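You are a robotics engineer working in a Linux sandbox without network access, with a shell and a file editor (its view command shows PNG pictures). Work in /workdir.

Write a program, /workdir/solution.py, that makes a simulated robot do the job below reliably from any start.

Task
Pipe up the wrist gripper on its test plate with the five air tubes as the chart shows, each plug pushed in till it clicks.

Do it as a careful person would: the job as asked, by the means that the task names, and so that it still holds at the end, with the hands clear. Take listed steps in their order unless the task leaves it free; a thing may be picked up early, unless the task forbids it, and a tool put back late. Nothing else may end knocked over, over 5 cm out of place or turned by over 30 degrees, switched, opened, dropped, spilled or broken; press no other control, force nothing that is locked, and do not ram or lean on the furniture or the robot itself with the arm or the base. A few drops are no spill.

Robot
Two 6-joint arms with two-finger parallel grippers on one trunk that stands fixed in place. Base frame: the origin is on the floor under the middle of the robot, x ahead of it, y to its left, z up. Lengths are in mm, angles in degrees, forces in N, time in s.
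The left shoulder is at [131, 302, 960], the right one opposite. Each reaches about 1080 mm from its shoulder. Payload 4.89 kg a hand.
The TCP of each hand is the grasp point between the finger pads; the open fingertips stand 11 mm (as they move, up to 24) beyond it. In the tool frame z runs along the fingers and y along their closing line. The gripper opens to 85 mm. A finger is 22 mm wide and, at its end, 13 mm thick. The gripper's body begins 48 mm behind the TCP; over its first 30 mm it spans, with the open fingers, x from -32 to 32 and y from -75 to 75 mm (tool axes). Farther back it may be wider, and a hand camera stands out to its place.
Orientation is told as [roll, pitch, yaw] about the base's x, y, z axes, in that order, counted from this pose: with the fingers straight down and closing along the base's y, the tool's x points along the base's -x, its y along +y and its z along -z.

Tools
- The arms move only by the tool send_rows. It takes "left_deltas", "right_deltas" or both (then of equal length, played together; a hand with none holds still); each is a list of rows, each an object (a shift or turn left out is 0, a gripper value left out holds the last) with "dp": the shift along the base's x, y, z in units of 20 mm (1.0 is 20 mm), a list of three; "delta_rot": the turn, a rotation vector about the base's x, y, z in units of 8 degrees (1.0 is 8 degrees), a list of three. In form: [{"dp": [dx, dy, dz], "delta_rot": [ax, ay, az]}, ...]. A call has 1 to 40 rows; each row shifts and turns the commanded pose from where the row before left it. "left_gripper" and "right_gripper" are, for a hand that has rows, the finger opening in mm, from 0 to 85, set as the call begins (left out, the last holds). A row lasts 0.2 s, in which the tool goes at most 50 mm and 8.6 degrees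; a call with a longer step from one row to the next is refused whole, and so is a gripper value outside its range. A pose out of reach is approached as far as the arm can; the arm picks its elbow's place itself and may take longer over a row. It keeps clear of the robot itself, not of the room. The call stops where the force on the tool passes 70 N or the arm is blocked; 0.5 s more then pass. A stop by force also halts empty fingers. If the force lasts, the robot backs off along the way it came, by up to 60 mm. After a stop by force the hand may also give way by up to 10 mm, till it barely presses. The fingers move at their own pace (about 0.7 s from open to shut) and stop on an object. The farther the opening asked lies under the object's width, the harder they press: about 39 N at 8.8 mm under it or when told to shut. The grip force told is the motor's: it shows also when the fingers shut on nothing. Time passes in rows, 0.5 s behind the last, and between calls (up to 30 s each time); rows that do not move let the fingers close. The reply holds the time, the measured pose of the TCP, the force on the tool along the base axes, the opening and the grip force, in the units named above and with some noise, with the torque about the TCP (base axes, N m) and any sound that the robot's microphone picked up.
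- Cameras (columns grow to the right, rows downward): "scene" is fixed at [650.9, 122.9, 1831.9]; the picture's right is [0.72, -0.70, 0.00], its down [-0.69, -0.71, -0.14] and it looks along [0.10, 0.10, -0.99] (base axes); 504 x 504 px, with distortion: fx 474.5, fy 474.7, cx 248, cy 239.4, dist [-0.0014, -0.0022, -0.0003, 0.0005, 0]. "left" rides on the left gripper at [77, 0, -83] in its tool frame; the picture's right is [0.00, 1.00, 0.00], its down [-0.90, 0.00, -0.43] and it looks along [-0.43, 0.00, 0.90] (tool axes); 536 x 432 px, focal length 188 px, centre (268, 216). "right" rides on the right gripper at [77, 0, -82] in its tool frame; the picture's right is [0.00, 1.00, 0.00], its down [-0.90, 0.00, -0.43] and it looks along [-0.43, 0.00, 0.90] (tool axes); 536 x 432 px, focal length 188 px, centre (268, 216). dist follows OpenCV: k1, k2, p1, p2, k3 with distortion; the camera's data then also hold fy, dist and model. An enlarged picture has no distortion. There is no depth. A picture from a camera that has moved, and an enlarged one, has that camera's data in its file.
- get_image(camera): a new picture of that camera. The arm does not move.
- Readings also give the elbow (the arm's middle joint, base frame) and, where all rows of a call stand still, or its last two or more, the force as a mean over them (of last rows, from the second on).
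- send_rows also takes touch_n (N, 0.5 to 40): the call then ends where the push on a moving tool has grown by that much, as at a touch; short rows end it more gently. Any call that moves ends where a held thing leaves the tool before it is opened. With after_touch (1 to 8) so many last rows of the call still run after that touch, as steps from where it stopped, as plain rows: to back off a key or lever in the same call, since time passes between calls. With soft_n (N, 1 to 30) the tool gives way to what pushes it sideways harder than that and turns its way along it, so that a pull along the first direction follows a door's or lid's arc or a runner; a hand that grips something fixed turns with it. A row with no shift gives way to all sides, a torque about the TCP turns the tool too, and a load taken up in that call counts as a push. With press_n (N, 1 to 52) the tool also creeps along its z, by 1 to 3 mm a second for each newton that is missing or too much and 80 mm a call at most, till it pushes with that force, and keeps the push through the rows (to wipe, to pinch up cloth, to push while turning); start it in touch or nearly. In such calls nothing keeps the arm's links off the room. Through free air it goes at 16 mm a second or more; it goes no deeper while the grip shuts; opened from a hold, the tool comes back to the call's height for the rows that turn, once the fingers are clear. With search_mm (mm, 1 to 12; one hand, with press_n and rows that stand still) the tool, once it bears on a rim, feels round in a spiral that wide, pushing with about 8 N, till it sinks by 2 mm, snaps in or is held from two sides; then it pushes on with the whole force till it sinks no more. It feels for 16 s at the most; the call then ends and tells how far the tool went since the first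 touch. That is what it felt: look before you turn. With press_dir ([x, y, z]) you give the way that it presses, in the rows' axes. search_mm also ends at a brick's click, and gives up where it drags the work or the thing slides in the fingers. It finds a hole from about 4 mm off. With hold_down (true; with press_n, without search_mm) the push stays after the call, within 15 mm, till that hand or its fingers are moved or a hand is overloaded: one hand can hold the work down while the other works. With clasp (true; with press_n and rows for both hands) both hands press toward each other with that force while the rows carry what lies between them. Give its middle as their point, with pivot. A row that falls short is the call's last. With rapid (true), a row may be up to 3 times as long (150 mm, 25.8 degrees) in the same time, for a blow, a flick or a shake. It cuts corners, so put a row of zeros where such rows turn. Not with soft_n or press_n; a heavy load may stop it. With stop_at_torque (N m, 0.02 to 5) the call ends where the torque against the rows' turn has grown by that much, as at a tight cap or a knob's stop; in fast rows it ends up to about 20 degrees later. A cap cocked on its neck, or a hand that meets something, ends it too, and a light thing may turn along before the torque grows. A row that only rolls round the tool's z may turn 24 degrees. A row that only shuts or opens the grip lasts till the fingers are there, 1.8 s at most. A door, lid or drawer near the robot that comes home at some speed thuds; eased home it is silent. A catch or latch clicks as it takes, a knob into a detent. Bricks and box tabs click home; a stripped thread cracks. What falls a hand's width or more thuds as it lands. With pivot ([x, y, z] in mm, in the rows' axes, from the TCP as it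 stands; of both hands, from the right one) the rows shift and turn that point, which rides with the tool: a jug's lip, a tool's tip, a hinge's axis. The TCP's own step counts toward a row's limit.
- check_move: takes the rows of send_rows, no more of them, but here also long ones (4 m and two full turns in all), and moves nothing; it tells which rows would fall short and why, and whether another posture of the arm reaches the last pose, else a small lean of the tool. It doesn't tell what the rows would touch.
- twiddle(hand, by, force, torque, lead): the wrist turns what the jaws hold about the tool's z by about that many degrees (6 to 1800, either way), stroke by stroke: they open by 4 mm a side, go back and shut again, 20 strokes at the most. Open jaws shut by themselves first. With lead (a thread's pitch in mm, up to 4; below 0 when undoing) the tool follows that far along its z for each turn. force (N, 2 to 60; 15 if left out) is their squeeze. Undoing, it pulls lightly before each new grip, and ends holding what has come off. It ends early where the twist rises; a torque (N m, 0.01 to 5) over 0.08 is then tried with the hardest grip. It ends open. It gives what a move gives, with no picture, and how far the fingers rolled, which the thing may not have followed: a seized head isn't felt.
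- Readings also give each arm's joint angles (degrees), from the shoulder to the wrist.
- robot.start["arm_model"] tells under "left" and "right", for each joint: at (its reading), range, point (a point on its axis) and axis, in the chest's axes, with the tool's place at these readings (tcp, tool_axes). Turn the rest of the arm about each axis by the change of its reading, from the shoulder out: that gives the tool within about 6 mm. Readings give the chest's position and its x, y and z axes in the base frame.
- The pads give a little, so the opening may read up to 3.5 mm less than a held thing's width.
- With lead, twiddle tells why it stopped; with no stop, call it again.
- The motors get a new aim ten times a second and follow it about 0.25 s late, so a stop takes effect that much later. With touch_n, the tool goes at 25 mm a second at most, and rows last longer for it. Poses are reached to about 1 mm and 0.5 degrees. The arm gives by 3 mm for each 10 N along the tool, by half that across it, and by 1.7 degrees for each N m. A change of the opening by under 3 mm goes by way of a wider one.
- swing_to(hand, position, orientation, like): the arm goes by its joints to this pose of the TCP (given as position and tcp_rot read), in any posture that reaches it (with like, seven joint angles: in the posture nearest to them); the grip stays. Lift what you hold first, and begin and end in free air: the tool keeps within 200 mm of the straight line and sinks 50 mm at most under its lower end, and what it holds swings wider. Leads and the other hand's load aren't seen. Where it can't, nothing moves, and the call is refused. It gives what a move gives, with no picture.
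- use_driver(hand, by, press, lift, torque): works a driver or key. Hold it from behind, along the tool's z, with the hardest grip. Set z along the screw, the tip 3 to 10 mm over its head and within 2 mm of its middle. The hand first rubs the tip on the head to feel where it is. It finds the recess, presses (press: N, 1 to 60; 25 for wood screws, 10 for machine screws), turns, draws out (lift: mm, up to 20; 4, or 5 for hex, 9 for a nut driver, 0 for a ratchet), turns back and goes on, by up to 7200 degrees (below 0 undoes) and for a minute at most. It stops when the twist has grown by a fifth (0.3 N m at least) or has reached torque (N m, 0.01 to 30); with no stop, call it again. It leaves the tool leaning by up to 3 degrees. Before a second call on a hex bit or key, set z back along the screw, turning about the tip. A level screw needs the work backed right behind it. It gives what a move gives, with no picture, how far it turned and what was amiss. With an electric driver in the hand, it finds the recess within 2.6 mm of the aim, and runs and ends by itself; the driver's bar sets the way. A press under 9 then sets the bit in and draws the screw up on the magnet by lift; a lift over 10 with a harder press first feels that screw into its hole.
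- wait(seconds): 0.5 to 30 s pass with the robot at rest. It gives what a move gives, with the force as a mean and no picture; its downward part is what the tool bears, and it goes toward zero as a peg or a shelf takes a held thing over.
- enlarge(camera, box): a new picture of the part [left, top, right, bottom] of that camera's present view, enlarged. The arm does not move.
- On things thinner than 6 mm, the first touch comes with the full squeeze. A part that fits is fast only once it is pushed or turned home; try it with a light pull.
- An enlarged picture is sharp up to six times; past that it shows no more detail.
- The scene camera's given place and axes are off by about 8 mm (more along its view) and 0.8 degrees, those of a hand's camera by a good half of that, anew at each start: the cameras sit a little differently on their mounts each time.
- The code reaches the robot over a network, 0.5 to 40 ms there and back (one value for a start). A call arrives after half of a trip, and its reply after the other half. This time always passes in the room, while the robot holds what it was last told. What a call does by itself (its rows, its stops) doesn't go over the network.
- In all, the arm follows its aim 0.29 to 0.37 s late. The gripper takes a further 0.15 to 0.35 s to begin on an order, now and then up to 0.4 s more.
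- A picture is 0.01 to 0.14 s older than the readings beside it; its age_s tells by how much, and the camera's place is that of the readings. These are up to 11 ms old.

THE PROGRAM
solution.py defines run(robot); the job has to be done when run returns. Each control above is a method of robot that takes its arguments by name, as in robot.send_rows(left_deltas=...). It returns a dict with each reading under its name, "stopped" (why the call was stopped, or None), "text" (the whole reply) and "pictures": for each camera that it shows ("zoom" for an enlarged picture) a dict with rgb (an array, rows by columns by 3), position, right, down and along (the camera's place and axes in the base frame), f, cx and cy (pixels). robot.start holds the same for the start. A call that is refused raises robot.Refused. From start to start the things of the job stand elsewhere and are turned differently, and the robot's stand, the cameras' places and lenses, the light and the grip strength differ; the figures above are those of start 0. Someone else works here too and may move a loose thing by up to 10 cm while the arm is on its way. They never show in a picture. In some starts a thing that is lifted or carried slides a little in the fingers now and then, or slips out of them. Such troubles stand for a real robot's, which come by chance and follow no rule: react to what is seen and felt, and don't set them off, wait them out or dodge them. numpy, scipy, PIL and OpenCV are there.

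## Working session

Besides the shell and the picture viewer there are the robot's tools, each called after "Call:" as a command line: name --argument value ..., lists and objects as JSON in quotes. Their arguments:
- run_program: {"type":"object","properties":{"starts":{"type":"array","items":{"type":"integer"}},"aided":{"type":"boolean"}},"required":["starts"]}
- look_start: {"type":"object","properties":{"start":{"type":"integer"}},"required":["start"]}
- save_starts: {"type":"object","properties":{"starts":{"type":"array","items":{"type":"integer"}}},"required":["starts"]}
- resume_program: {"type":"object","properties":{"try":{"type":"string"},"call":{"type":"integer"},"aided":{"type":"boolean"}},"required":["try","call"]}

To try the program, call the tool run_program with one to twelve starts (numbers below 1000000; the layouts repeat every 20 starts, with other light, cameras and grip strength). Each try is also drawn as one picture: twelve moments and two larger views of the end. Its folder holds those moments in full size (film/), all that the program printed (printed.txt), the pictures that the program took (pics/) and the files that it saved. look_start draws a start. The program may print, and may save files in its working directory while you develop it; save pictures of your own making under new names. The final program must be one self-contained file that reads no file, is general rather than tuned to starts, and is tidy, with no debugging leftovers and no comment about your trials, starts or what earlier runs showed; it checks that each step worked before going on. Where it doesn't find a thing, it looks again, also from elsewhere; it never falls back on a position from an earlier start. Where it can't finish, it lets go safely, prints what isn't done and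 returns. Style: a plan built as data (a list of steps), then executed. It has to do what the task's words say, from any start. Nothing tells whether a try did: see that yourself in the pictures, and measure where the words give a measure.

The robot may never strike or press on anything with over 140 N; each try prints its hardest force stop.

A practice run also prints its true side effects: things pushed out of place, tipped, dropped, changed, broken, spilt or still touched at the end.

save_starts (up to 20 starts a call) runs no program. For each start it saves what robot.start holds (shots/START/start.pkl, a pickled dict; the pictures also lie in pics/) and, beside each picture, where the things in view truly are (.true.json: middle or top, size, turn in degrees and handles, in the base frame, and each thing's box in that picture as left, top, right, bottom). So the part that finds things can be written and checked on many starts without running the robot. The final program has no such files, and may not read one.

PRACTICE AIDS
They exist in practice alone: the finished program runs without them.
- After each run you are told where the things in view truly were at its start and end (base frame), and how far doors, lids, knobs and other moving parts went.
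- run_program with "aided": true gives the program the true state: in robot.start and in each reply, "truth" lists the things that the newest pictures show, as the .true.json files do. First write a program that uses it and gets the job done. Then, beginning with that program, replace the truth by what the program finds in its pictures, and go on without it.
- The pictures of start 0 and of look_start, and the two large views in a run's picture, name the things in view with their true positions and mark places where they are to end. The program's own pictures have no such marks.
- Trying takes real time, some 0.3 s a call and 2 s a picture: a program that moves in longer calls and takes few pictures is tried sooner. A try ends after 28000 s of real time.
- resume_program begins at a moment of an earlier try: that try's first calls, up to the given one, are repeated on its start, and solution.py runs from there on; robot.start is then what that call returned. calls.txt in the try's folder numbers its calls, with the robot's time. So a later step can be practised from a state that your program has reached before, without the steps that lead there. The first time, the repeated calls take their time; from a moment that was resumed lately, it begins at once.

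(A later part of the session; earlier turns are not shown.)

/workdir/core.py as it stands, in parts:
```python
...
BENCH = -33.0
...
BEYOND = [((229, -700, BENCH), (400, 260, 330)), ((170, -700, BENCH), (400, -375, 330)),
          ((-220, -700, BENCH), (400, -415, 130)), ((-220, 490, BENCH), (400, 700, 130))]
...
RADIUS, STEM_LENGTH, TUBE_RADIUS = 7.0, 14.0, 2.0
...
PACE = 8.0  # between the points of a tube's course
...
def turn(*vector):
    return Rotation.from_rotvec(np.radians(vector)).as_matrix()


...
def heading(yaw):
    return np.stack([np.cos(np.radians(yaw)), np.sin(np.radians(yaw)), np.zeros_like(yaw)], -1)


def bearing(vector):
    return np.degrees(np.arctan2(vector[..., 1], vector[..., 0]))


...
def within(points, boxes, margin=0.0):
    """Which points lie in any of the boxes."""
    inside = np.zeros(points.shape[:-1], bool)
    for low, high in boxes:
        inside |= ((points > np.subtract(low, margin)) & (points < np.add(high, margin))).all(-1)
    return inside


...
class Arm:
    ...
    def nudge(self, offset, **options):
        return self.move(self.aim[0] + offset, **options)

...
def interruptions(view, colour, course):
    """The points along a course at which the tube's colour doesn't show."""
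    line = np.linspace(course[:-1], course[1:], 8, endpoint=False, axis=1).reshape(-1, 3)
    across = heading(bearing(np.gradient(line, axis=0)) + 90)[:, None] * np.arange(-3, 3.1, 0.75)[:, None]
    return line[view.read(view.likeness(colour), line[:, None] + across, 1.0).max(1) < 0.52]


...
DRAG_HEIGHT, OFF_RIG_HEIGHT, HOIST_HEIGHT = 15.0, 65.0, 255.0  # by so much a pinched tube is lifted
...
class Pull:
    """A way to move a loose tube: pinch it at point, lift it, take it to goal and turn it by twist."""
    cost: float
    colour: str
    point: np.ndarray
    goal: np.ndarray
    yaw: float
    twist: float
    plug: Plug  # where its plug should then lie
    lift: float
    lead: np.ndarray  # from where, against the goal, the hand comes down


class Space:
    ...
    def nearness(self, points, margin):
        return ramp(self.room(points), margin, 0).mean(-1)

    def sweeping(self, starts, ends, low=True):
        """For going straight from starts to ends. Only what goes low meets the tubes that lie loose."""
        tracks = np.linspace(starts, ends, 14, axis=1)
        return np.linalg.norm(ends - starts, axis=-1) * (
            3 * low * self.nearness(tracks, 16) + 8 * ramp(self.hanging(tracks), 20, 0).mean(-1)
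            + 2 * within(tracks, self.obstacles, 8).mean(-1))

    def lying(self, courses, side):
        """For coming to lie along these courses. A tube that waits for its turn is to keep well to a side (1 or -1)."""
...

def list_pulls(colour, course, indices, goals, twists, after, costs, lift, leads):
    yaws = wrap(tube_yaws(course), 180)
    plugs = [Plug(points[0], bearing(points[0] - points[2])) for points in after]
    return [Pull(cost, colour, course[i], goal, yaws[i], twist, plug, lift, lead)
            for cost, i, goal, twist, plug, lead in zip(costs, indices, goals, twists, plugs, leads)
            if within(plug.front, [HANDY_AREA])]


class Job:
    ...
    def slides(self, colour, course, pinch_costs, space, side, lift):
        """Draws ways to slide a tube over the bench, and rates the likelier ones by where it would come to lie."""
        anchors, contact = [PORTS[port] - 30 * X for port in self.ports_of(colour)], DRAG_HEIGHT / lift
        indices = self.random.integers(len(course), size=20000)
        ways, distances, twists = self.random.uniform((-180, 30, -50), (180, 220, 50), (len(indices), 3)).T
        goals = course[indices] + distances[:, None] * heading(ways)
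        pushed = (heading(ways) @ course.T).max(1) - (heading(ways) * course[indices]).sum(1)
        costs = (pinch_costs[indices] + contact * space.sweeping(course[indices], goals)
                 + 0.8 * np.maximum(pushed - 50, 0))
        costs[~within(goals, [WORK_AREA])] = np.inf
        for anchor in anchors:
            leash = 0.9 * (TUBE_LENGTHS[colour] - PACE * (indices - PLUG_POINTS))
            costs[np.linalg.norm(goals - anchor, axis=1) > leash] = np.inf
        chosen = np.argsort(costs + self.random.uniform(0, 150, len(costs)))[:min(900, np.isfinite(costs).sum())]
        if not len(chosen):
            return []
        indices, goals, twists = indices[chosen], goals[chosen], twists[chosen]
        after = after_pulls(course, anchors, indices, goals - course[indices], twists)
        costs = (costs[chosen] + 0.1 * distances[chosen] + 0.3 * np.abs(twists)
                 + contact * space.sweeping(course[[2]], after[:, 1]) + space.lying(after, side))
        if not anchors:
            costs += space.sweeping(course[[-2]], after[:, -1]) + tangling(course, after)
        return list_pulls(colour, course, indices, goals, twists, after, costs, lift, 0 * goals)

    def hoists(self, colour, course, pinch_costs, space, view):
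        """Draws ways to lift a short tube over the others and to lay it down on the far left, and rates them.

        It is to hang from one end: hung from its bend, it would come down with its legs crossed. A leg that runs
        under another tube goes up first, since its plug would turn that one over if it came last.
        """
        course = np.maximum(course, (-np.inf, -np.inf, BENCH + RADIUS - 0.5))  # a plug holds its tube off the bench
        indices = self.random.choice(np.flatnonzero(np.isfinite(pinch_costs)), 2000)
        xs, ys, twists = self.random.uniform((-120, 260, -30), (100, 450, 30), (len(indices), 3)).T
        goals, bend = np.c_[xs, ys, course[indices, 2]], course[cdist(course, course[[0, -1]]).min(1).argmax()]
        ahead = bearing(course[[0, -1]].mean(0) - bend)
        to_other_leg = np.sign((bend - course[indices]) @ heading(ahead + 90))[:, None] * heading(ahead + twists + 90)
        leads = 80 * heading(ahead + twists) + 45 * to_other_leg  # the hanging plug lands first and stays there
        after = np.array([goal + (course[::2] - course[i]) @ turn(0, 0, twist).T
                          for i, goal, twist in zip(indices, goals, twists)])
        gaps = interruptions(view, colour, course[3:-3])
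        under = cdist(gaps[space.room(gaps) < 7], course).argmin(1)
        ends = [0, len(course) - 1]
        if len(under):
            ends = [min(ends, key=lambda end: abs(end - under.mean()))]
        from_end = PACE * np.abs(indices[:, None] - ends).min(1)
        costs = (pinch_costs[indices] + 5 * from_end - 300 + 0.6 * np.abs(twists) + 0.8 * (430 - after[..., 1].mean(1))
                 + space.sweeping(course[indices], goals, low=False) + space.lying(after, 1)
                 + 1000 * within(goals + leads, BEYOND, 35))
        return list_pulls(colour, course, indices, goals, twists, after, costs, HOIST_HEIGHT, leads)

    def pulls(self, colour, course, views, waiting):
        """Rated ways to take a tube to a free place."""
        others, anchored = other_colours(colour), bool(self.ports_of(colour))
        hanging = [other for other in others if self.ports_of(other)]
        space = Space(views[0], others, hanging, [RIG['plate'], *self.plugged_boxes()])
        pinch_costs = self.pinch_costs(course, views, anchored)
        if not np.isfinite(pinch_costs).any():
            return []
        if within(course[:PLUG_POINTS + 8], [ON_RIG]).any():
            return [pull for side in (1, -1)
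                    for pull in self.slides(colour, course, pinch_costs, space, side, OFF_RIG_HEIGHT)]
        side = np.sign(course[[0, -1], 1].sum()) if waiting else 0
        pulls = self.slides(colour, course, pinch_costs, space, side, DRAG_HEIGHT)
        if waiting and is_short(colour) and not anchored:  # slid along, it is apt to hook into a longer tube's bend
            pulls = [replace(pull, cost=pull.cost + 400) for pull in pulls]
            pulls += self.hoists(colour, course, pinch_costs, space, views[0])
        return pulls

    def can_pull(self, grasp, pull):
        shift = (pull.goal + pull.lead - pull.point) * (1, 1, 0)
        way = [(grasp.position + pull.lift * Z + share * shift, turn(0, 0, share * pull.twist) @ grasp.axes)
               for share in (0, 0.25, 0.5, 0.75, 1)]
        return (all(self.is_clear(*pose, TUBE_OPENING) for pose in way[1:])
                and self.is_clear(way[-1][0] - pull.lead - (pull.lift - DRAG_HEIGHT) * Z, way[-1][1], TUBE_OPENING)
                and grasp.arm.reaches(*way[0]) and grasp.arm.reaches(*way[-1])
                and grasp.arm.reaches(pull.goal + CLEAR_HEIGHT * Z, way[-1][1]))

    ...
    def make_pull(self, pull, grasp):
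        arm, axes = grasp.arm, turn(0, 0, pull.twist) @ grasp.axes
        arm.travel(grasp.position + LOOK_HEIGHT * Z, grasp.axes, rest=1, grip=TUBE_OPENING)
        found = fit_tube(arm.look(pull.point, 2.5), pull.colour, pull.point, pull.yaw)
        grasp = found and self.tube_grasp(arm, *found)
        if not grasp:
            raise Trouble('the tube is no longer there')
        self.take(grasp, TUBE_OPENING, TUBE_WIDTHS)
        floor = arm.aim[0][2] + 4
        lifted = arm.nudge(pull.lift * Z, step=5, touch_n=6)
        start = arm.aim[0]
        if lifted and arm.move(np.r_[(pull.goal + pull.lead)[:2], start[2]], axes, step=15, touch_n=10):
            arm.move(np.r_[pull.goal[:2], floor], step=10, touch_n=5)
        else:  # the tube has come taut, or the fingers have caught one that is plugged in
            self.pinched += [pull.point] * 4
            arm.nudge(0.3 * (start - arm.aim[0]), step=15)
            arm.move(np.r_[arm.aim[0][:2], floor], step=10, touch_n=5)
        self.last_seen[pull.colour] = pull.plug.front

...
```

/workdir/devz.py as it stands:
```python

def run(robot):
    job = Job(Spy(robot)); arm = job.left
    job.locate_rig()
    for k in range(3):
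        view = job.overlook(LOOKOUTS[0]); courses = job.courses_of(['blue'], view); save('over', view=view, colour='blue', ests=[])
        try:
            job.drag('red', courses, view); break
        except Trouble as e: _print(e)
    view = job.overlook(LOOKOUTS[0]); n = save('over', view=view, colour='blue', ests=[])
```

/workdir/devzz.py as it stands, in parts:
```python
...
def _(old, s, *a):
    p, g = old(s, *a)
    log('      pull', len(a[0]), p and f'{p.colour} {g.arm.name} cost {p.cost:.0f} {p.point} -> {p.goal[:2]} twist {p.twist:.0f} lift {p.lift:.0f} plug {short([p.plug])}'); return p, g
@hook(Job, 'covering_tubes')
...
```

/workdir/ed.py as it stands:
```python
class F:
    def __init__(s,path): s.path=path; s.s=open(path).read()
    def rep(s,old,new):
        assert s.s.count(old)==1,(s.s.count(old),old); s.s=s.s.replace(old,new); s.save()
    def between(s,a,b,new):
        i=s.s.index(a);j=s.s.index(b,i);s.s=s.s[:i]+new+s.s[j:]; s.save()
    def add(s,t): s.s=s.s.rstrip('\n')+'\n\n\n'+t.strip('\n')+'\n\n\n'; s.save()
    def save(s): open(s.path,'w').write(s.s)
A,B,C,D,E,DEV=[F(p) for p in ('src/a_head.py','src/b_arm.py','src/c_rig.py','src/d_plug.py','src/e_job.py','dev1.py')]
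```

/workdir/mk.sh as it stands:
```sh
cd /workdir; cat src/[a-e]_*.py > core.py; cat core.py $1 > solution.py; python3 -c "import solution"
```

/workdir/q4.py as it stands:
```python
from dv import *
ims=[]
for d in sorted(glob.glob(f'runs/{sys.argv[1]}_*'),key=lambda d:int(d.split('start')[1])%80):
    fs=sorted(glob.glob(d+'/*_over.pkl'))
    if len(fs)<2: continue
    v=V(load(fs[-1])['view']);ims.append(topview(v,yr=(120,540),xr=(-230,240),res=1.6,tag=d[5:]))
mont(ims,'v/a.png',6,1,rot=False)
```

View /workdir/v/a.png

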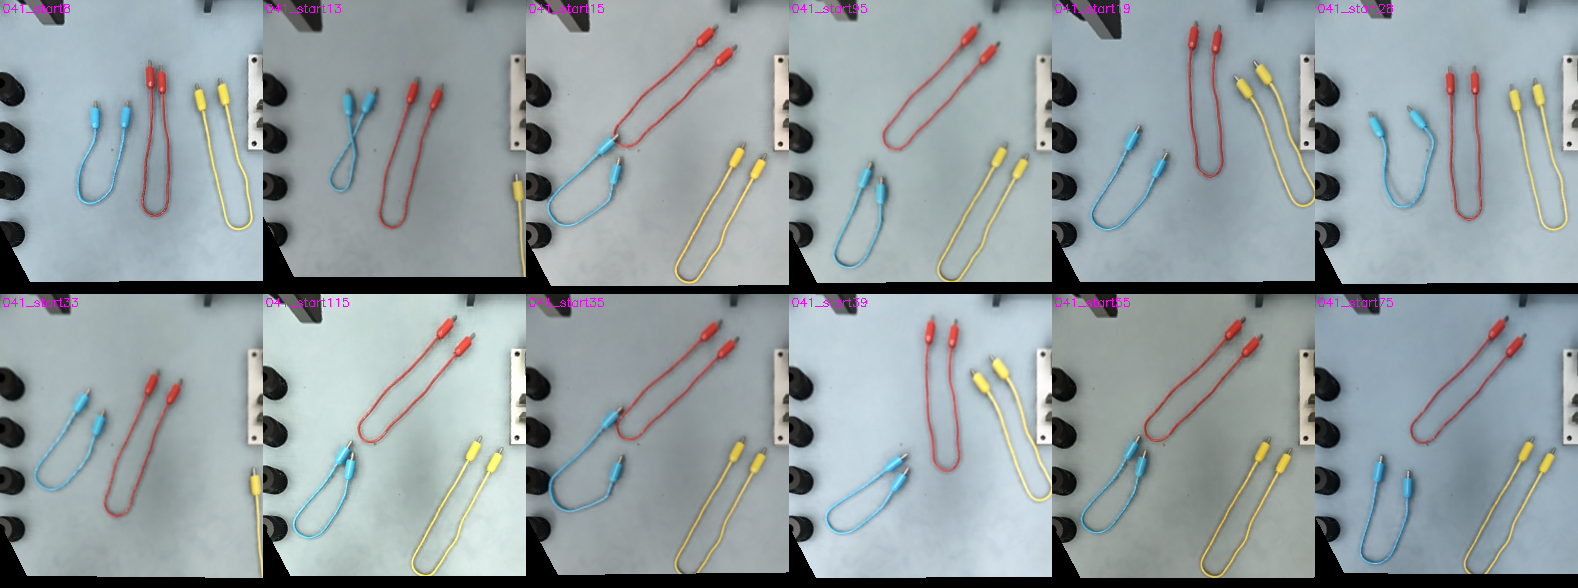

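```bash
cd /workdir; cat > p16.py <<'EOF'
from ed import *
E.between("    def hoists(self", "    def pulls(self", '''    def hoists(self, colour, course, pinch_costs, space, view):
        """Draws ways to lift a short tube over the others and to lay it down on the far left, and rates them.

        It is to hang from one end: hung from its bend, it would come down with its legs crossed. A leg that runs
        under another tube goes up first, since its plug would turn that one over if it came last.
        """
        ends, gaps = [0, len(course) - 1], interruptions(view, colour, course[3:-3])
        bend, under = course[cdist(course, course[ends]).min(1).argmax()], gaps[space.room(gaps) < 7]
        ahead = bearing(course[ends].mean(0) - bend)
        if len(under):
            ends = [min(ends, key=lambda end: abs(end - cdist(under, course).argmin(1).mean()))]
        from_end = PACE * np.abs(np.arange(len(course))[:, None] - ends).min(1)
        indices = self.random.choice(np.flatnonzero(np.isfinite(pinch_costs)), 8000)
        xs, ys, twists = self.random.uniform((-120, 260, -30), (100, 450, 30), (len(indices), 3)).T
        slants = self.random.choice([0, 70], len(indices))  # high up, the arm doesn't reach so far
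        course = np.maximum(course, (-np.inf, -np.inf, BENCH + RADIUS - 0.5))  # a plug holds its tube off the bench
        goals, lifts = np.c_[xs, ys, course[indices, 2]], HOIST_HEIGHT * Z - slants[:, None] * X
        to_other_leg = np.sign((bend - course[indices]) @ heading(ahead + 90))[:, None] * heading(ahead + twists + 90)
        leads = 80 * heading(ahead + twists) + 45 * to_other_leg  # the hanging plug lands first and stays there
        landings = np.linspace(goals + leads / 2, goals + 140 * heading(ahead + twists), 6, axis=1)
        after = np.array([goal + (course[::2] - course[i]) @ turn(0, 0, twist).T
                          for i, goal, twist in zip(indices, goals, twists)])
        costs = ((pinch_costs + 10 * from_end - 600)[indices] + 2 * slants + 0.6 * np.abs(twists)
                 + space.sweeping(course[indices], goals, low=False) + space.lying(after, 1)
                 + 300 * space.nearness(landings, 30) + 1000 * within(goals + leads, BEYOND, 35)
                 + 0.8 * (430 - after[..., 1].mean(1)))
        return list_pulls(colour, course, indices, goals, twists, after, costs, lifts, leads)

''')
E.rep("""def list_pulls(colour, course, indices, goals, twists, after, costs, lift, leads):""", """def list_pulls(colour, course, indices, goals, twists, after, costs, lifts, leads):""")
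E.rep("""            for cost, i, goal, twist, plug, lead in zip(costs, indices, goals, twists, plugs, leads)""",
      """            for cost, i, goal, twist, plug, lift, lead in zip(costs, indices, goals, twists, plugs, lifts, leads)""")
E.rep("after, costs, lift, 0 * goals)", "after, costs, 0 * goals + lift * Z, 0 * goals)")
E.rep("    lift: float\n", "    lift: np.ndarray\n")
E.rep("""        shift = (pull.goal + pull.lead - pull.point) * (1, 1, 0)
        way = [(grasp.position + pull.lift * Z + share * shift,""", """        shift = (pull.goal + pull.lead - pull.point - pull.lift) * (1, 1, 0)
        way = [(grasp.position + pull.lift + share * shift,""")
E.rep("(pull.lift - DRAG_HEIGHT) * Z", "(pull.lift[2] - DRAG_HEIGHT) * Z")
E.rep("arm.nudge(pull.lift * Z, step=5, touch_n=6)", "arm.nudge(pull.lift, step=5, touch_n=6)")
DEV.rep("lift {p.lift:.0f}", "lift {p.lift}")
EOF
python3 p16.py; cat dev1.py devz.py > devzz.py; sh mk.sh devzz.py; rm -f log.txt; awk 'length>120' core.py
```

```text
(no output)
```

Call:
run_program --starts '[15,35,55,8,28,48,68,13,33,53,73,19]' --aided true

```text
start 15: the program ran to its end; ended at 86 s after 41 calls; force stops 0; side effects: none; picture: runs/042_start15/film.png
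truly, at the start (base frame, mm): blue air tube middle [844.0, 547.0, 743.0]; blue tube plug middle [935.0, 545.0, 747.0], turned -103.0 degrees; blue tube plug middle [927.0, 508.0, 747.0], turned -103.0 degrees; red air tube middle [891.0, 489.0, 743.0]; red tube plug middle [1000.0, 425.0, 747.0], turned -129.0 degrees; red tube plug middle [976.0, 396.0, 747.0], turned -130.0 degrees; yellow air tube middle [690.0, 424.0, 743.0]; yellow tube plug middle [809.0, 382.0, 747.0], turned -118.0 degrees; yellow tube plug middle [790.0, 348.0, 747.0], turned -118.0 degrees; green air tube middle [740.0, -31.0, 743.0]; green tube plug middle [864.0, -2.0, 747.0], turned -94.0 degrees; green tube plug middle [873.0, -39.0, 747.0], turned -83.0 degrees; black air tube middle [682.0, -50.0, 744.0]; black tube plug middle [820.0, -88.0, 747.0], turned -114.0 degrees; black tube plug middle [784.0, -129.0, 747.0], turned -110.0 degrees; white element middle [725.0, -265.0, 776.0], turned -90.0 degrees
truly, at the end (base frame, mm): blue air tube middle [711.0, 537.0, 747.0]; blue tube plug middle [804.0, 564.0, 747.0], turned 107.0 degrees; blue tube plug middle [768.0, 593.0, 747.0], turned 100.0 degrees; red air tube middle [903.0, 499.0, 743.0]; red tube plug middle [1004.0, 423.0, 747.0], turned -134.0 degrees; red tube plug middle [977.0, 399.0, 747.0], turned -134.0 degrees; yellow air tube middle [690.0, 424.0, 743.0]; yellow tube plug middle [809.0, 382.0, 747.0], turned -118.0 degrees; yellow tube plug middle [790.0, 348.0, 747.0], turned -118.0 degrees; green air tube middle [740.0, -31.0, 743.0]; green tube plug middle [864.0, -2.0, 747.0], turned -94.0 degrees; green tube plug middle [873.0, -39.0, 747.0], turned -83.0 degrees; black air tube middle [682.0, -50.0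, 744.0]; black tube plug middle [820.0, -88.0, 747.0], turned -114.0 degrees; black tube plug middle [784.0, -129.0, 747.0], turned -110.0 degrees; star knob middle [745.0, -380.0, 887.0], turned -90.0 degrees

start 35: the program ran to its end; ended at 86 s after 45 calls; force stops 0; side effects: none; picture: runs/042_start35/film.png
truly, at the start (base frame, mm): blue air tube middle [844.0, 547.0, 743.0]; blue tube plug middle [935.0, 545.0, 747.0], turned -103.0 degrees; blue tube plug middle [927.0, 508.0, 747.0], turned -103.0 degrees; red air tube middle [891.0, 489.0, 743.0]; red tube plug middle [1000.0, 425.0, 747.0], turned -129.0 degrees; red tube plug middle [976.0, 396.0, 747.0], turned -130.0 degrees; yellow air tube middle [690.0, 424.0, 743.0]; yellow tube plug middle [809.0, 382.0, 747.0], turned -118.0 degrees; yellow tube plug middle [790.0, 348.0, 747.0], turned -118.0 degrees; green air tube middle [740.0, -31.0, 743.0]; green tube plug middle [864.0, -2.0, 747.0], turned -94.0 degrees; green tube plug middle [873.0, -39.0, 747.0], turned -83.0 degrees; black air tube middle [682.0, -50.0, 744.0]; black tube plug middle [820.0, -88.0, 747.0], turned -114.0 degrees; black tube plug middle [784.0, -129.0, 747.0], turned -110.0 degrees; white element middle [725.0, -265.0, 776.0], turned -90.0 degrees
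truly, at the end (base frame, mm): blue air tube middle [672.0, 609.0, 743.0]; blue tube plug middle [768.0, 606.0, 747.0], turned -104.0 degrees; blue tube plug middle [746.0, 575.0, 747.0], turned -87.0 degrees; red air tube middle [898.0, 499.0, 743.0]; red tube plug middle [1002.0, 426.0, 747.0], turned -132.0 degrees; red tube plug middle [973.0, 398.0, 747.0], turned -133.0 degrees; yellow air tube middle [690.0, 424.0, 743.0]; yellow tube plug middle [809.0, 382.0, 747.0], turned -118.0 degrees; yellow tube plug middle [790.0, 348.0, 747.0], turned -118.0 degrees; green air tube middle [740.0, -31.0, 743.0]; green tube plug middle [864.0, -2.0, 747.0], turned -94.0 degrees; green tube plug middle [873.0, -39.0, 747.0], turned -83.0 degrees; black air tube middle [682.0, -50.0, 744.0]; black tube plug middle [820.0, -88.0, 747.0], turned -114.0 degrees; black tube plug middle [784.0, -129.0, 747.0], turned -110.0 degrees; star knob middle [745.0, -380.0, 887.0], turned -90.0 degrees

start 55: the program ran to its end; ended at 107 s after 59 calls; force stops 0; side effects: none; picture: runs/042_start55/film.png
truly, at the start (base frame, mm): blue air tube middle [844.0, 547.0, 743.0]; blue tube plug middle [935.0, 545.0, 747.0], turned -103.0 degrees; blue tube plug middle [926.0, 508.0, 747.0], turned -103.0 degrees; red air tube middle [891.0, 489.0, 743.0]; red tube plug middle [999.0, 426.0, 747.0], turned -129.0 degrees; red tube plug middle [976.0, 396.0, 747.0], turned -130.0 degrees; yellow air tube middle [690.0, 425.0, 743.0]; yellow tube plug middle [808.0, 382.0, 747.0], turned -118.0 degrees; yellow tube plug middle [790.0, 349.0, 747.0], turned -118.0 degrees; green air tube middle [740.0, -31.0, 743.0]; green tube plug middle [864.0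, -1.0, 747.0], turned -94.0 degrees; green tube plug middle [873.0, -39.0, 747.0], turned -83.0 degrees; black air tube middle [682.0, -49.0, 744.0]; black tube plug middle [820.0, -88.0, 747.0], turned -114.0 degrees; black tube plug middle [784.0, -129.0, 747.0], turned -110.0 degrees; knurled collet nut middle [680.0, 704.0, 753.0], turned 180.0 degrees
truly, at the end (base frame, mm): blue air tube middle [694.0, 620.0, 743.0]; blue tube plug middle [784.0, 588.0, 747.0], turned -121.0 degrees; blue tube plug middle [762.0, 578.0, 747.0], turned -98.0 degrees; red air tube middle [896.0, 498.0, 743.0]; red tube plug middle [1002.0, 428.0, 747.0], turned -131.0 degrees; red tube plug middle [973.0, 397.0, 747.0], turned -133.0 degrees; yellow air tube middle [690.0, 425.0, 743.0]; yellow tube plug middle [808.0, 382.0, 747.0], turned -118.0 degrees; yellow tube plug middle [790.0, 349.0, 747.0], turned -118.0 degrees; green air tube middle [740.0, -31.0, 743.0]; green tube plug middle [864.0, -1.0, 747.0], turned -94.0 degrees; green tube plug middle [873.0, -39.0, 747.0], turned -83.0 degrees; black air tube middle [682.0, -49.0, 744.0]; black tube plug middle [820.0, -88.0, 747.0], turned -114.0 degrees; black tube plug middle [784.0, -129.0, 747.0], turned -110.0 degrees; star knob middle [745.0, -380.0, 887.0], turned -90.0 degrees
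the fingers shut to 0.1 mm

start 8: the program ran to its end; ended at 87 s after 42 calls; force stops 0; side effects: none; picture: runs/042_start8/film.png
truly, at the start (base frame, mm): blue air tube middle [924.0, 449.0, 744.0]; blue tube plug middle [1007.0, 469.0, 747.0], turned -78.0 degrees; blue tube plug middle [1015.0, 432.0, 747.0], turned -78.0 degrees; red air tube middle [803.0, 481.0, 743.0]; red tube plug middle [926.0, 504.0, 747.0], turned -88.0 degrees; red tube plug middle [928.0, 466.0, 747.0], turned -88.0 degrees; yellow air tube middle [783.0, 355.0, 743.0]; yellow tube plug middle [899.0, 402.0, 747.0], turned -76.0 degrees; yellow tube plug middle [908.0, 365.0, 747.0], turned -76.0 degrees; green air tube middle [864.0, 12.0, 743.0]; green tube plug middle [996.0, 18.0, 747.0], turned -104.0 degrees; green tube plug middle [987.0, -19.0, 747.0], turned -104.0 degrees; black air tube middle [805.0, -163.0, 743.0]; black tube plug middle [922.0, -95.0, 747.0], turned -68.0 degrees; black tube plug middle [937.0, -130.0, 747.0], turned -68.0 degrees; knurled collet nut middle [680.0, 704.0, 753.0], turned 180.0 degrees
truly, at the end (base frame, mm): blue air tube middle [727.0, 550.0, 744.0]; blue tube plug middle [808.0, 588.0, 747.0], turned -90.0 degrees; blue tube plug middle [818.0, 491.0, 747.0], turned -105.0 degrees; red air tube middle [802.0, 481.0, 743.0]; red tube plug middle [926.0, 504.0, 747.0], turned -90.0 degrees; red tube plug middle [927.0, 461.0, 747.0], turned -92.0 degrees; yellow air tube middle [783.0, 355.0, 743.0]; yellow tube plug middle [899.0, 402.0, 747.0], turned -76.0 degrees; yellow tube plug middle [908.0, 365.0, 747.0], turned -76.0 degrees; green air tube middle [864.0, 12.0, 743.0]; green tube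 plug middle [996.0, 18.0, 747.0], turned -104.0 degrees; green tube plug middle [987.0, -19.0, 747.0], turned -104.0 degrees; black air tube middle [805.0, -163.0, 743.0]; black tube plug middle [922.0, -95.0, 747.0], turned -68.0 degrees; black tube plug middle [937.0, -130.0, 747.0], turned -68.0 degrees; star knob middle [745.0, -380.0, 887.0], turned -90.0 degrees

start 28: the program ran to its end; ended at 88 s after 43 calls; force stops 0; side effects: none; picture: runs/042_start28/film.png
truly, at the start (base frame, mm): blue air tube middle [924.0, 448.0, 744.0]; blue tube plug middle [1007.0, 469.0, 747.0], turned -78.0 degrees; blue tube plug middle [1015.0, 431.0, 747.0], turned -78.0 degrees; red air tube middle [803.0, 480.0, 743.0]; red tube plug middle [927.0, 504.0, 747.0], turned -88.0 degrees; red tube plug middle [928.0, 466.0, 747.0], turned -88.0 degrees; yellow air tube middle [783.0, 354.0, 743.0]; yellow tube plug middle [899.0, 401.0, 747.0], turned -76.0 degrees; yellow tube plug middle [908.0, 365.0, 747.0], turned -76.0 degrees; green air tube middle [864.0, 11.0, 743.0]; green tube plug middle [996.0, 17.0, 747.0], turned -104.0 degrees; green tube plug middle [987.0, -19.0, 747.0], turned -104.0 degrees; black air tube middle [805.0, -163.0, 743.0]; black tube plug middle [922.0, -95.0, 747.0], turned -68.0 degrees; black tube plug middle [937.0, -130.0, 747.0], turned -68.0 degrees; star knob middle [745.0, -380.0, 887.0], turned -90.0 degrees
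truly, at the end (base frame, mm): blue air tube middle [738.0, 561.0, 744.0]; blue tube plug middle [812.0, 596.0, 747.0], turned -81.0 degrees; blue tube plug middle [836.0, 555.0, 747.0], turned -72.0 degrees; red air tube middle [803.0, 480.0, 743.0]; red tube plug middle [927.0, 504.0, 747.0], turned -88.0 degrees; red tube plug middle [928.0, 463.0, 747.0], turned -90.0 degrees; yellow air tube middle [783.0, 354.0, 743.0]; yellow tube plug middle [899.0, 401.0, 747.0], turned -76.0 degrees; yellow tube plug middle [908.0, 365.0, 747.0], turned -76.0 degrees; green air tube middle [864.0, 11.0, 743.0]; green tube plug middle [996.0, 17.0, 747.0], turned -104.0 degrees; green tube plug middle [987.0, -19.0, 747.0], turned -104.0 degrees; black air tube middle [805.0, -163.0, 743.0]; black tube plug middle [922.0, -95.0, 747.0], turned -68.0 degrees; black tube plug middle [937.0, -130.0, 747.0], turned -68.0 degrees; star knob middle [745.0, -380.0, 887.0], turned -90.0 degrees

start 48: the program ran to its end; ended at 92 s after 44 calls; force stops 0; side effects: none; picture: runs/042_start48/film.png
truly, at the start (base frame, mm): blue air tube middle [924.0, 448.0, 744.0]; blue tube plug middle [1007.0, 469.0, 747.0], turned -78.0 degrees; blue tube plug middle [1015.0, 431.0, 747.0], turned -78.0 degrees; red air tube middle [803.0, 480.0, 743.0]; red tube plug middle [927.0, 504.0, 747.0], turned -88.0 degrees; red tube plug middle [928.0, 466.0, 747.0], turned -88.0 degrees; yellow air tube middle [783.0, 354.0, 743.0]; yellow tube plug middle [899.0, 401.0, 747.0], turned -76.0 degrees; yellow tube plug middle [908.0, 365.0, 747.0], turned -76.0 degrees; green air tube middle [864.0, 11.0, 743.0]; green tube plug middle [996.0, 17.0, 747.0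], turned -104.0 degrees; green tube plug middle [987.0, -19.0, 747.0], turned -104.0 degrees; black air tube middle [805.0, -163.0, 743.0]; black tube plug middle [922.0, -95.0, 747.0], turned -68.0 degrees; black tube plug middle [937.0, -130.0, 747.0], turned -68.0 degrees; white element middle [725.0, -265.0, 776.0], turned -90.0 degrees
truly, at the end (base frame, mm): blue air tube middle [722.0, 554.0, 744.0]; blue tube plug middle [806.0, 589.0, 747.0], turned -89.0 degrees; blue tube plug middle [807.0, 486.0, 747.0], turned -111.0 degrees; red air tube middle [802.0, 482.0, 743.0]; red tube plug middle [926.0, 504.0, 747.0], turned -91.0 degrees; red tube plug middle [927.0, 460.0, 747.0], turned -92.0 degrees; yellow air tube middle [783.0, 354.0, 743.0]; yellow tube plug middle [899.0, 401.0, 747.0], turned -76.0 degrees; yellow tube plug middle [908.0, 365.0, 747.0], turned -76.0 degrees; green air tube middle [864.0, 11.0, 743.0]; green tube plug middle [996.0, 17.0, 747.0], turned -104.0 degrees; green tube plug middle [987.0, -19.0, 747.0], turned -104.0 degrees; black air tube middle [805.0, -163.0, 743.0]; black tube plug middle [922.0, -95.0, 747.0], turned -68.0 degrees; black tube plug middle [937.0, -130.0, 747.0], turned -68.0 degrees; star knob middle [745.0, -380.0, 887.0], turned -90.0 degrees

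start 68: the program ran to its end; ended at 85 s after 42 calls; force stops 0; side effects: none; picture: runs/042_start68/film.png
truly, at the start (base frame, mm): blue air tube middle [924.0, 448.0, 744.0]; blue tube plug middle [1007.0, 469.0, 747.0], turned -78.0 degrees; blue tube plug middle [1015.0, 431.0, 747.0], turned -78.0 degrees; red air tube middle [803.0, 480.0, 743.0]; red tube plug middle [927.0, 504.0, 747.0], turned -88.0 degrees; red tube plug middle [928.0, 466.0, 747.0], turned -88.0 degrees; yellow air tube middle [783.0, 354.0, 743.0]; yellow tube plug middle [899.0, 401.0, 747.0], turned -76.0 degrees; yellow tube plug middle [908.0, 365.0, 747.0], turned -76.0 degrees; green air tube middle [864.0, 11.0, 743.0]; green tube plug middle [996.0, 17.0, 747.0], turned -104.0 degrees; green tube plug middle [987.0, -19.0, 747.0], turned -104.0 degrees; black air tube middle [805.0, -163.0, 743.0]; black tube plug middle [922.0, -95.0, 747.0], turned -68.0 degrees; black tube plug middle [937.0, -130.0, 747.0], turned -68.0 degrees; white element middle [725.0, -265.0, 776.0], turned -90.0 degrees
truly, at the end (base frame, mm): blue air tube middle [721.0, 580.0, 744.0]; blue tube plug middle [807.0, 584.0, 747.0], turned -100.0 degrees; blue tube plug middle [799.0, 517.0, 747.0], turned -113.0 degrees; red air tube middle [802.0, 482.0, 743.0]; red tube plug middle [926.0, 504.0, 747.0], turned -91.0 degrees; red tube plug middle [927.0, 461.0, 747.0], turned -92.0 degrees; yellow air tube middle [783.0, 354.0, 743.0]; yellow tube plug middle [899.0, 401.0, 747.0], turned -77.0 degrees; yellow tube plug middle [908.0, 365.0, 747.0], turned -76.0 degrees; green air tube middle [864.0, 11.0, 743.0]; green tube plug middle [996.0, 17.0,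 747.0], turned -104.0 degrees; green tube plug middle [987.0, -19.0, 747.0], turned -104.0 degrees; black air tube middle [805.0, -163.0, 743.0]; black tube plug middle [922.0, -95.0, 747.0], turned -68.0 degrees; black tube plug middle [937.0, -130.0, 747.0], turned -68.0 degrees; star knob middle [745.0, -380.0, 887.0], turned -90.0 degrees

start 13: the program ran to its end; ended at 100 s after 55 calls; force stops 0; side effects: none; picture: runs/042_start13/film.png
truly, at the start (base frame, mm): blue air tube middle [705.0, 525.0, 745.0]; blue tube plug middle [788.0, 558.0, 747.0], turned -80.0 degrees; blue tube plug middle [798.0, 519.0, 747.0], turned -83.0 degrees; red air tube middle [796.0, 512.0, 743.0]; red tube plug middle [916.0, 476.0, 747.0], turned -116.0 degrees; red tube plug middle [900.0, 441.0, 747.0], turned -116.0 degrees; yellow air tube middle [635.0, 281.0, 742.0]; yellow tube plug middle [757.0, 313.0, 747.0], turned -84.0 degrees; yellow tube plug middle [761.0, 275.0, 747.0], turned -84.0 degrees; green air tube middle [872.0, -36.0, 743.0]; green tube plug middle [999.0, -9.0, 747.0], turned -90.0 degrees; green tube plug middle [1002.0, -47.0, 747.0], turned -86.0 degrees; black air tube middle [803.0, -46.0, 744.0]; black tube plug middle [936.0, -73.0, 747.0], turned -109.0 degrees; black tube plug middle [923.0, -108.0, 747.0], turned -104.0 degrees; star knob middle [745.0, -380.0, 887.0], turned -90.0 degrees
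truly, at the end (base frame, mm): blue air tube middle [680.0, 451.0, 743.0]; blue tube plug middle [764.0, 466.0, 747.0], turned -108.0 degrees; blue tube plug middle [769.0, 411.0, 747.0], turned -102.0 degrees; red air tube middle [796.0, 512.0, 743.0]; red tube plug middle [914.0, 476.0, 747.0], turned -120.0 degrees; red tube plug middle [902.0, 440.0, 747.0], turned -116.0 degrees; yellow air tube middle [635.0, 281.0, 742.0]; yellow tube plug middle [757.0, 313.0, 747.0], turned -84.0 degrees; yellow tube plug middle [761.0, 275.0, 747.0], turned -84.0 degrees; green air tube middle [872.0, -36.0, 743.0]; green tube plug middle [999.0, -9.0, 747.0], turned -90.0 degrees; green tube plug middle [1002.0, -47.0, 747.0], turned -86.0 degrees; black air tube middle [803.0, -46.0, 744.0]; black tube plug middle [936.0, -73.0, 747.0], turned -109.0 degrees; black tube plug middle [923.0, -108.0, 747.0], turned -104.0 degrees; star knob middle [745.0, -380.0, 887.0], turned -90.0 degrees
the fingers met something on the way down

start 33: the program ran to its end; ended at 81 s after 40 calls; force stops 0; side effects: none; picture: runs/042_start33/film.png
truly, at the start (base frame, mm): blue air tube middle [705.0, 525.0, 745.0]; blue tube plug middle [788.0, 558.0, 747.0], turned -80.0 degrees; blue tube plug middle [798.0, 519.0, 747.0], turned -83.0 degrees; red air tube middle [796.0, 512.0, 743.0]; red tube plug middle [916.0, 476.0, 747.0], turned -116.0 degrees; red tube plug middle [900.0, 441.0, 747.0], turned -116.0 degrees; yellow air tube middle [635.0, 281.0, 742.0]; yellow tube plug middle [757.0, 313.0, 747.0], turned -84.0 degrees; yellow tube plug middle [761.0, 275.0, 747.0], turned -84.0 degrees; green air tube middle [872.0, -36.0, 743.0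]; green tube plug middle [999.0, -9.0, 747.0], turned -90.0 degrees; green tube plug middle [1002.0, -47.0, 747.0], turned -86.0 degrees; black air tube middle [803.0, -46.0, 744.0]; black tube plug middle [936.0, -73.0, 747.0], turned -109.0 degrees; black tube plug middle [923.0, -108.0, 747.0], turned -104.0 degrees; white element middle [725.0, -265.0, 776.0], turned -90.0 degrees
truly, at the end (base frame, mm): blue air tube middle [775.0, 627.0, 743.0]; blue tube plug middle [868.0, 590.0, 747.0], turned -124.0 degrees; blue tube plug middle [824.0, 563.0, 747.0], turned -112.0 degrees; red air tube middle [795.0, 509.0, 743.0]; red tube plug middle [916.0, 476.0, 747.0], turned -114.0 degrees; red tube plug middle [901.0, 440.0, 747.0], turned -120.0 degrees; yellow air tube middle [635.0, 281.0, 742.0]; yellow tube plug middle [757.0, 313.0, 747.0], turned -84.0 degrees; yellow tube plug middle [761.0, 275.0, 747.0], turned -84.0 degrees; green air tube middle [872.0, -36.0, 743.0]; green tube plug middle [999.0, -9.0, 747.0], turned -90.0 degrees; green tube plug middle [1002.0, -47.0, 747.0], turned -86.0 degrees; black air tube middle [803.0, -46.0, 744.0]; black tube plug middle [936.0, -73.0, 747.0], turned -109.0 degrees; black tube plug middle [923.0, -108.0, 747.0], turned -104.0 degrees; star knob middle [745.0, -380.0, 887.0], turned -90.0 degrees

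start 53: the program ran to its end; ended at 85 s after 40 calls; force stops 0; side effects: none; picture: runs/042_start53/film.png
truly, at the start (base frame, mm): blue air tube middle [705.0, 525.0, 745.0]; blue tube plug middle [788.0, 558.0, 747.0], turned -80.0 degrees; blue tube plug middle [798.0, 519.0, 747.0], turned -83.0 degrees; red air tube middle [796.0, 512.0, 743.0]; red tube plug middle [916.0, 476.0, 747.0], turned -116.0 degrees; red tube plug middle [900.0, 441.0, 747.0], turned -116.0 degrees; yellow air tube middle [635.0, 281.0, 742.0]; yellow tube plug middle [757.0, 313.0, 747.0], turned -84.0 degrees; yellow tube plug middle [761.0, 275.0, 747.0], turned -84.0 degrees; green air tube middle [872.0, -36.0, 743.0]; green tube plug middle [999.0, -9.0, 747.0], turned -90.0 degrees; green tube plug middle [1002.0, -47.0, 747.0], turned -86.0 degrees; black air tube middle [803.0, -46.0, 744.0]; black tube plug middle [936.0, -73.0, 747.0], turned -109.0 degrees; black tube plug middle [923.0, -108.0, 747.0], turned -104.0 degrees; white element middle [725.0, -265.0, 776.0], turned -90.0 degrees
truly, at the end (base frame, mm): blue air tube middle [799.0, 638.0, 743.0]; blue tube plug middle [897.0, 608.0, 747.0], turned -120.0 degrees; blue tube plug middle [845.0, 575.0, 747.0], turned -105.0 degrees; red air tube middle [795.0, 512.0, 743.0]; red tube plug middle [917.0, 476.0, 747.0], turned -115.0 degrees; red tube plug middle [898.0, 441.0, 747.0], turned -117.0 degrees; yellow air tube middle [635.0, 281.0, 742.0]; yellow tube plug middle [757.0, 313.0, 747.0], turned -84.0 degrees; yellow tube plug middle [761.0, 275.0, 747.0], turned -84.0 degrees; green air tube middle [872.0, -36.0, 743.0]; green tube plug middle [999.0, -9.0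, 747.0], turned -90.0 degrees; green tube plug middle [1002.0, -47.0, 747.0], turned -86.0 degrees; black air tube middle [803.0, -46.0, 744.0]; black tube plug middle [936.0, -73.0, 747.0], turned -109.0 degrees; black tube plug middle [923.0, -108.0, 747.0], turned -104.0 degrees; star knob middle [745.0, -380.0, 887.0], turned -90.0 degrees

start 73: the program ran to its end; ended at 89 s after 45 calls; force stops 0; side effects: none; picture: runs/042_start73/film.png
truly, at the start (base frame, mm): blue air tube middle [705.0, 525.0, 745.0]; blue tube plug middle [788.0, 558.0, 747.0], turned -80.0 degrees; blue tube plug middle [798.0, 519.0, 747.0], turned -83.0 degrees; red air tube middle [796.0, 512.0, 743.0]; red tube plug middle [916.0, 476.0, 747.0], turned -116.0 degrees; red tube plug middle [900.0, 441.0, 747.0], turned -116.0 degrees; yellow air tube middle [635.0, 281.0, 742.0]; yellow tube plug middle [757.0, 313.0, 747.0], turned -84.0 degrees; yellow tube plug middle [761.0, 275.0, 747.0], turned -84.0 degrees; green air tube middle [872.0, -36.0, 743.0]; green tube plug middle [999.0, -9.0, 747.0], turned -90.0 degrees; green tube plug middle [1002.0, -47.0, 747.0], turned -86.0 degrees; black air tube middle [803.0, -46.0, 744.0]; black tube plug middle [936.0, -73.0, 747.0], turned -109.0 degrees; black tube plug middle [923.0, -108.0, 747.0], turned -104.0 degrees; star knob middle [745.0, -380.0, 887.0], turned -90.0 degrees
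truly, at the end (base frame, mm): blue air tube middle [821.0, 631.0, 743.0]; blue tube plug middle [914.0, 582.0, 747.0], turned -132.0 degrees; blue tube plug middle [838.0, 547.0, 747.0], turned -131.0 degrees; red air tube middle [795.0, 514.0, 743.0]; red tube plug middle [916.0, 476.0, 747.0], turned -115.0 degrees; red tube plug middle [897.0, 442.0, 747.0], turned -115.0 degrees; yellow air tube middle [635.0, 281.0, 742.0]; yellow tube plug middle [757.0, 313.0, 747.0], turned -84.0 degrees; yellow tube plug middle [761.0, 275.0, 747.0], turned -84.0 degrees; green air tube middle [872.0, -36.0, 743.0]; green tube plug middle [999.0, -9.0, 747.0], turned -90.0 degrees; green tube plug middle [1002.0, -47.0, 747.0], turned -86.0 degrees; black air tube middle [803.0, -46.0, 744.0]; black tube plug middle [936.0, -73.0, 747.0], turned -109.0 degrees; black tube plug middle [923.0, -108.0, 747.0], turned -104.0 degrees; star knob middle [745.0, -380.0, 887.0], turned -90.0 degrees

start 19: the program ran to its end; ended at 86 s after 45 calls; force stops 0; side effects: none; picture: runs/042_start19/film.png
truly, at the start (base frame, mm): blue air tube middle [731.0, 569.0, 743.0]; blue tube plug middle [813.0, 531.0, 747.0], turned -127.0 degrees; blue tube plug middle [790.0, 500.0, 747.0], turned -127.0 degrees; red air tube middle [871.0, 476.0, 743.0]; red tube plug middle [998.0, 494.0, 747.0], turned -100.0 degrees; red tube plug middle [992.0, 456.0, 747.0], turned -100.0 degrees; yellow air tube middle [817.0, 346.0, 743.0]; yellow tube plug middle [917.0, 416.0, 747.0], turned -54.0 degrees; yellow tube plug middle [939.0, 385.0, 747.0], turned -54.0 degrees; green air tube middle [680.0, 57.0, 743.0]; green tube plug middle [797.0, -2.0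, 747.0], turned -125.0 degrees; green tube plug middle [775.0, -33.0, 747.0], turned -125.0 degrees; black air tube middle [723.0, -57.0, 743.0]; black tube plug middle [846.0, -114.0, 747.0], turned -123.0 degrees; black tube plug middle [826.0, -146.0, 747.0], turned -123.0 degrees; white element middle [725.0, -265.0, 776.0], turned -90.0 degrees
truly, at the end (base frame, mm): blue air tube middle [755.0, 641.0, 743.0]; blue tube plug middle [848.0, 611.0, 747.0], turned -119.0 degrees; blue tube plug middle [813.0, 582.0, 747.0], turned -107.0 degrees; red air tube middle [871.0, 476.0, 743.0]; red tube plug middle [998.0, 493.0, 747.0], turned -100.0 degrees; red tube plug middle [992.0, 456.0, 747.0], turned -100.0 degrees; yellow air tube middle [817.0, 346.0, 743.0]; yellow tube plug middle [917.0, 416.0, 747.0], turned -54.0 degrees; yellow tube plug middle [939.0, 385.0, 747.0], turned -54.0 degrees; green air tube middle [680.0, 57.0, 743.0]; green tube plug middle [797.0, -2.0, 747.0], turned -125.0 degrees; green tube plug middle [775.0, -33.0, 747.0], turned -125.0 degrees; black air tube middle [723.0, -57.0, 743.0]; black tube plug middle [846.0, -114.0, 747.0], turned -123.0 degrees; black tube plug middle [826.0, -146.0, 747.0], turned -123.0 degrees; star knob middle [745.0, -380.0, 887.0], turned -90.0 degrees
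```

```bash
cd /workdir; python3 q4.py 042; for d in runs/042*; do echo $d; grep -h "pull \|take\|STOP\|heard" $d/log.txt | cut -c1-140; done
```

```text
runs/042_start13
      pull 4513 blue left cost 306 [-54.6 374.2 -26.5] -> [ 39.1 411.7] twist -27 lift [  0.   0. 255.] plug (84,396,-26,y-19)
      STOP 41.7 call 29 stopped in row 6 (left hand): the force on the tool changed by as much as was asked; the commanded pose now li
      take left lean 0 at [-54.5 373.7  -8.9] err [0.3 0.7 6.9] w 13.6 slack 6.0
      STOP 44.9 call 31 stopped in row 6 (left hand): the held thing left the tool; the commanded pose is now the measured one
       heard: thud
      pull 5196 blue left cost 578 [-76.9 386.4 -26.5] -> [-104.   303.4] twist -26 lift [  0.   0. 255.] plug (-55,235,-26,y-23)
      STOP 59.2 call 43 stopped in row 6 (left hand): the force on the tool changed by as much as was asked; the commanded pose now li
      take left lean 0 at [-76.9 386.4  -8.9] err [-0.2  0.7  3.9] w 2.9 slack 6.0
runs/042_start15
      pull 5439 blue left cost 230 [ 82.7 333.6 -25. ] -> [-86.5 406.4] twist 8 lift [  0.   0. 255.] plug (-39,407,-25,y1)
      take left lean 0 at [ 82.9 335.1  -8.9] err [-0.6  0.6  3.6] w 3.2 slack 7.5
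runs/042_start19
      pull 7383 blue left cost -50 [-50.5 340.3 -26.5] -> [-35.4 413.8] twist 24 lift [  0.   0. 255.] plug (9,401,-23,y-17)
      take left lean 0 at [-50.2 340.7  -8.9] err [ 0.4  0.8 -0.2] w 2.3 slack 6.0
runs/042_start28
      pull 4177 blue left cost 153 [157.2 283.4 -26.5] -> [-47.3 412.4] twist -14 lift [-70.   0. 255.] plug (10,369,-26,y-4)
      take left lean 7 at [154.3 283.6  -8.2] err [0.5 2.1 0.5] w 2.5 slack 5.2
runs/042_start33
      pull 4512 blue left cost 401 [-73.1 331.7 -26.5] -> [-42.5 405.5] twist -29 lift [  0.   0. 255.] plug (36,416,-26,y-21)
      take left lean 0 at [-73.3 332.7  -8.9] err [ 0.7 -0.4  3.6] w 3.2 slack 6.0
runs/042_start35
      pull 5420 blue left cost 256 [ 71.1 336.9 -26.5] -> [-112.8  397.4] twist 17 lift [  0.   0. 255.] plug (-51,403,-26,y5)
      take left lean 0 at [ 71.1 336.9  -8.9] err [0.1 0.1 3.4] w 3.1 slack 6.0
runs/042_start48
      pull 4298 blue left cost 163 [158.9 283.1 -26.5] -> [-47.3 412.4] twist -14 lift [-70.   0. 255.] plug (5,368,-26,y-5)
      take left lean 7 at [156.  283.6  -8.2] err [ 0.4 -1.1  0.8] w 2.9 slack 5.2
runs/042_start53
      pull 5074 blue left cost 330 [-47.  335.4 -26.5] -> [ -4.8 410.2] twist -14 lift [  0.   0. 255.] plug (43,403,-26,y-9)
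      take left lean 0 at [-47.  335.9  -8.9] err [-0.1  0.1  3.8] w 3.3 slack 6.0
runs/042_start55
      pull 5491 blue left cost 246 [ 82.8 334.6 -25. ] -> [-86.5 406.4] twist 8 lift [  0.   0. 255.] plug (-41,404,-23,y-3)
      STOP 43.2 call 30 stopped in row 5 (left hand): the force on the tool changed by as much as was asked; the commanded pose now li
      take left lean 0 at [ 82.9 335.1  -8.9] err [-0.7  0.1  9.6] w 0.1 slack 7.5
      pull 5157 blue left cost 371 [ 72.6 339.8 -26.5] -> [-96.6 405.8] twist 7 lift [  0.   0. 255.] plug (-33,403,-26,y-3)
      take left lean 0 at [ 72.6 339.8  -8.9] err [ 0.3 -0.7  3.8] w 2.9 slack 6.0
runs/042_start68
      pull 4245 blue left cost 182 [160.5 283.4 -26.5] -> [-47.3 412.4] twist -14 lift [-70.   0. 255.] plug (3,370,-26,y-4)
      take left lean 7 at [157.6 283.9  -8.2] err [-1.   0.3  0.6] w 2.2 slack 5.2
runs/042_start73
      pull 4507 blue left cost 507 [-55.4 334.5 -25. ] -> [ -8.4 396.1] twist -23 lift [-70.   0. 255.] plug (54,419,-26,y-16)
      take left lean 0 at [-55.4 335.5  -8.9] err [0.8 0.1 4.1] w 3.3 slack 7.5
runs/042_start8
      pull 4102 blue left cost 186 [160.6 282.8 -26.5] -> [-47.3 412.4] twist -14 lift [-70.   0. 255.] plug (9,370,-26,y-4)
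      take left lean 7 at [157.7 283.7  -8.2] err [0.4 0.8 0.5] w 3.1 slack 5.2
```

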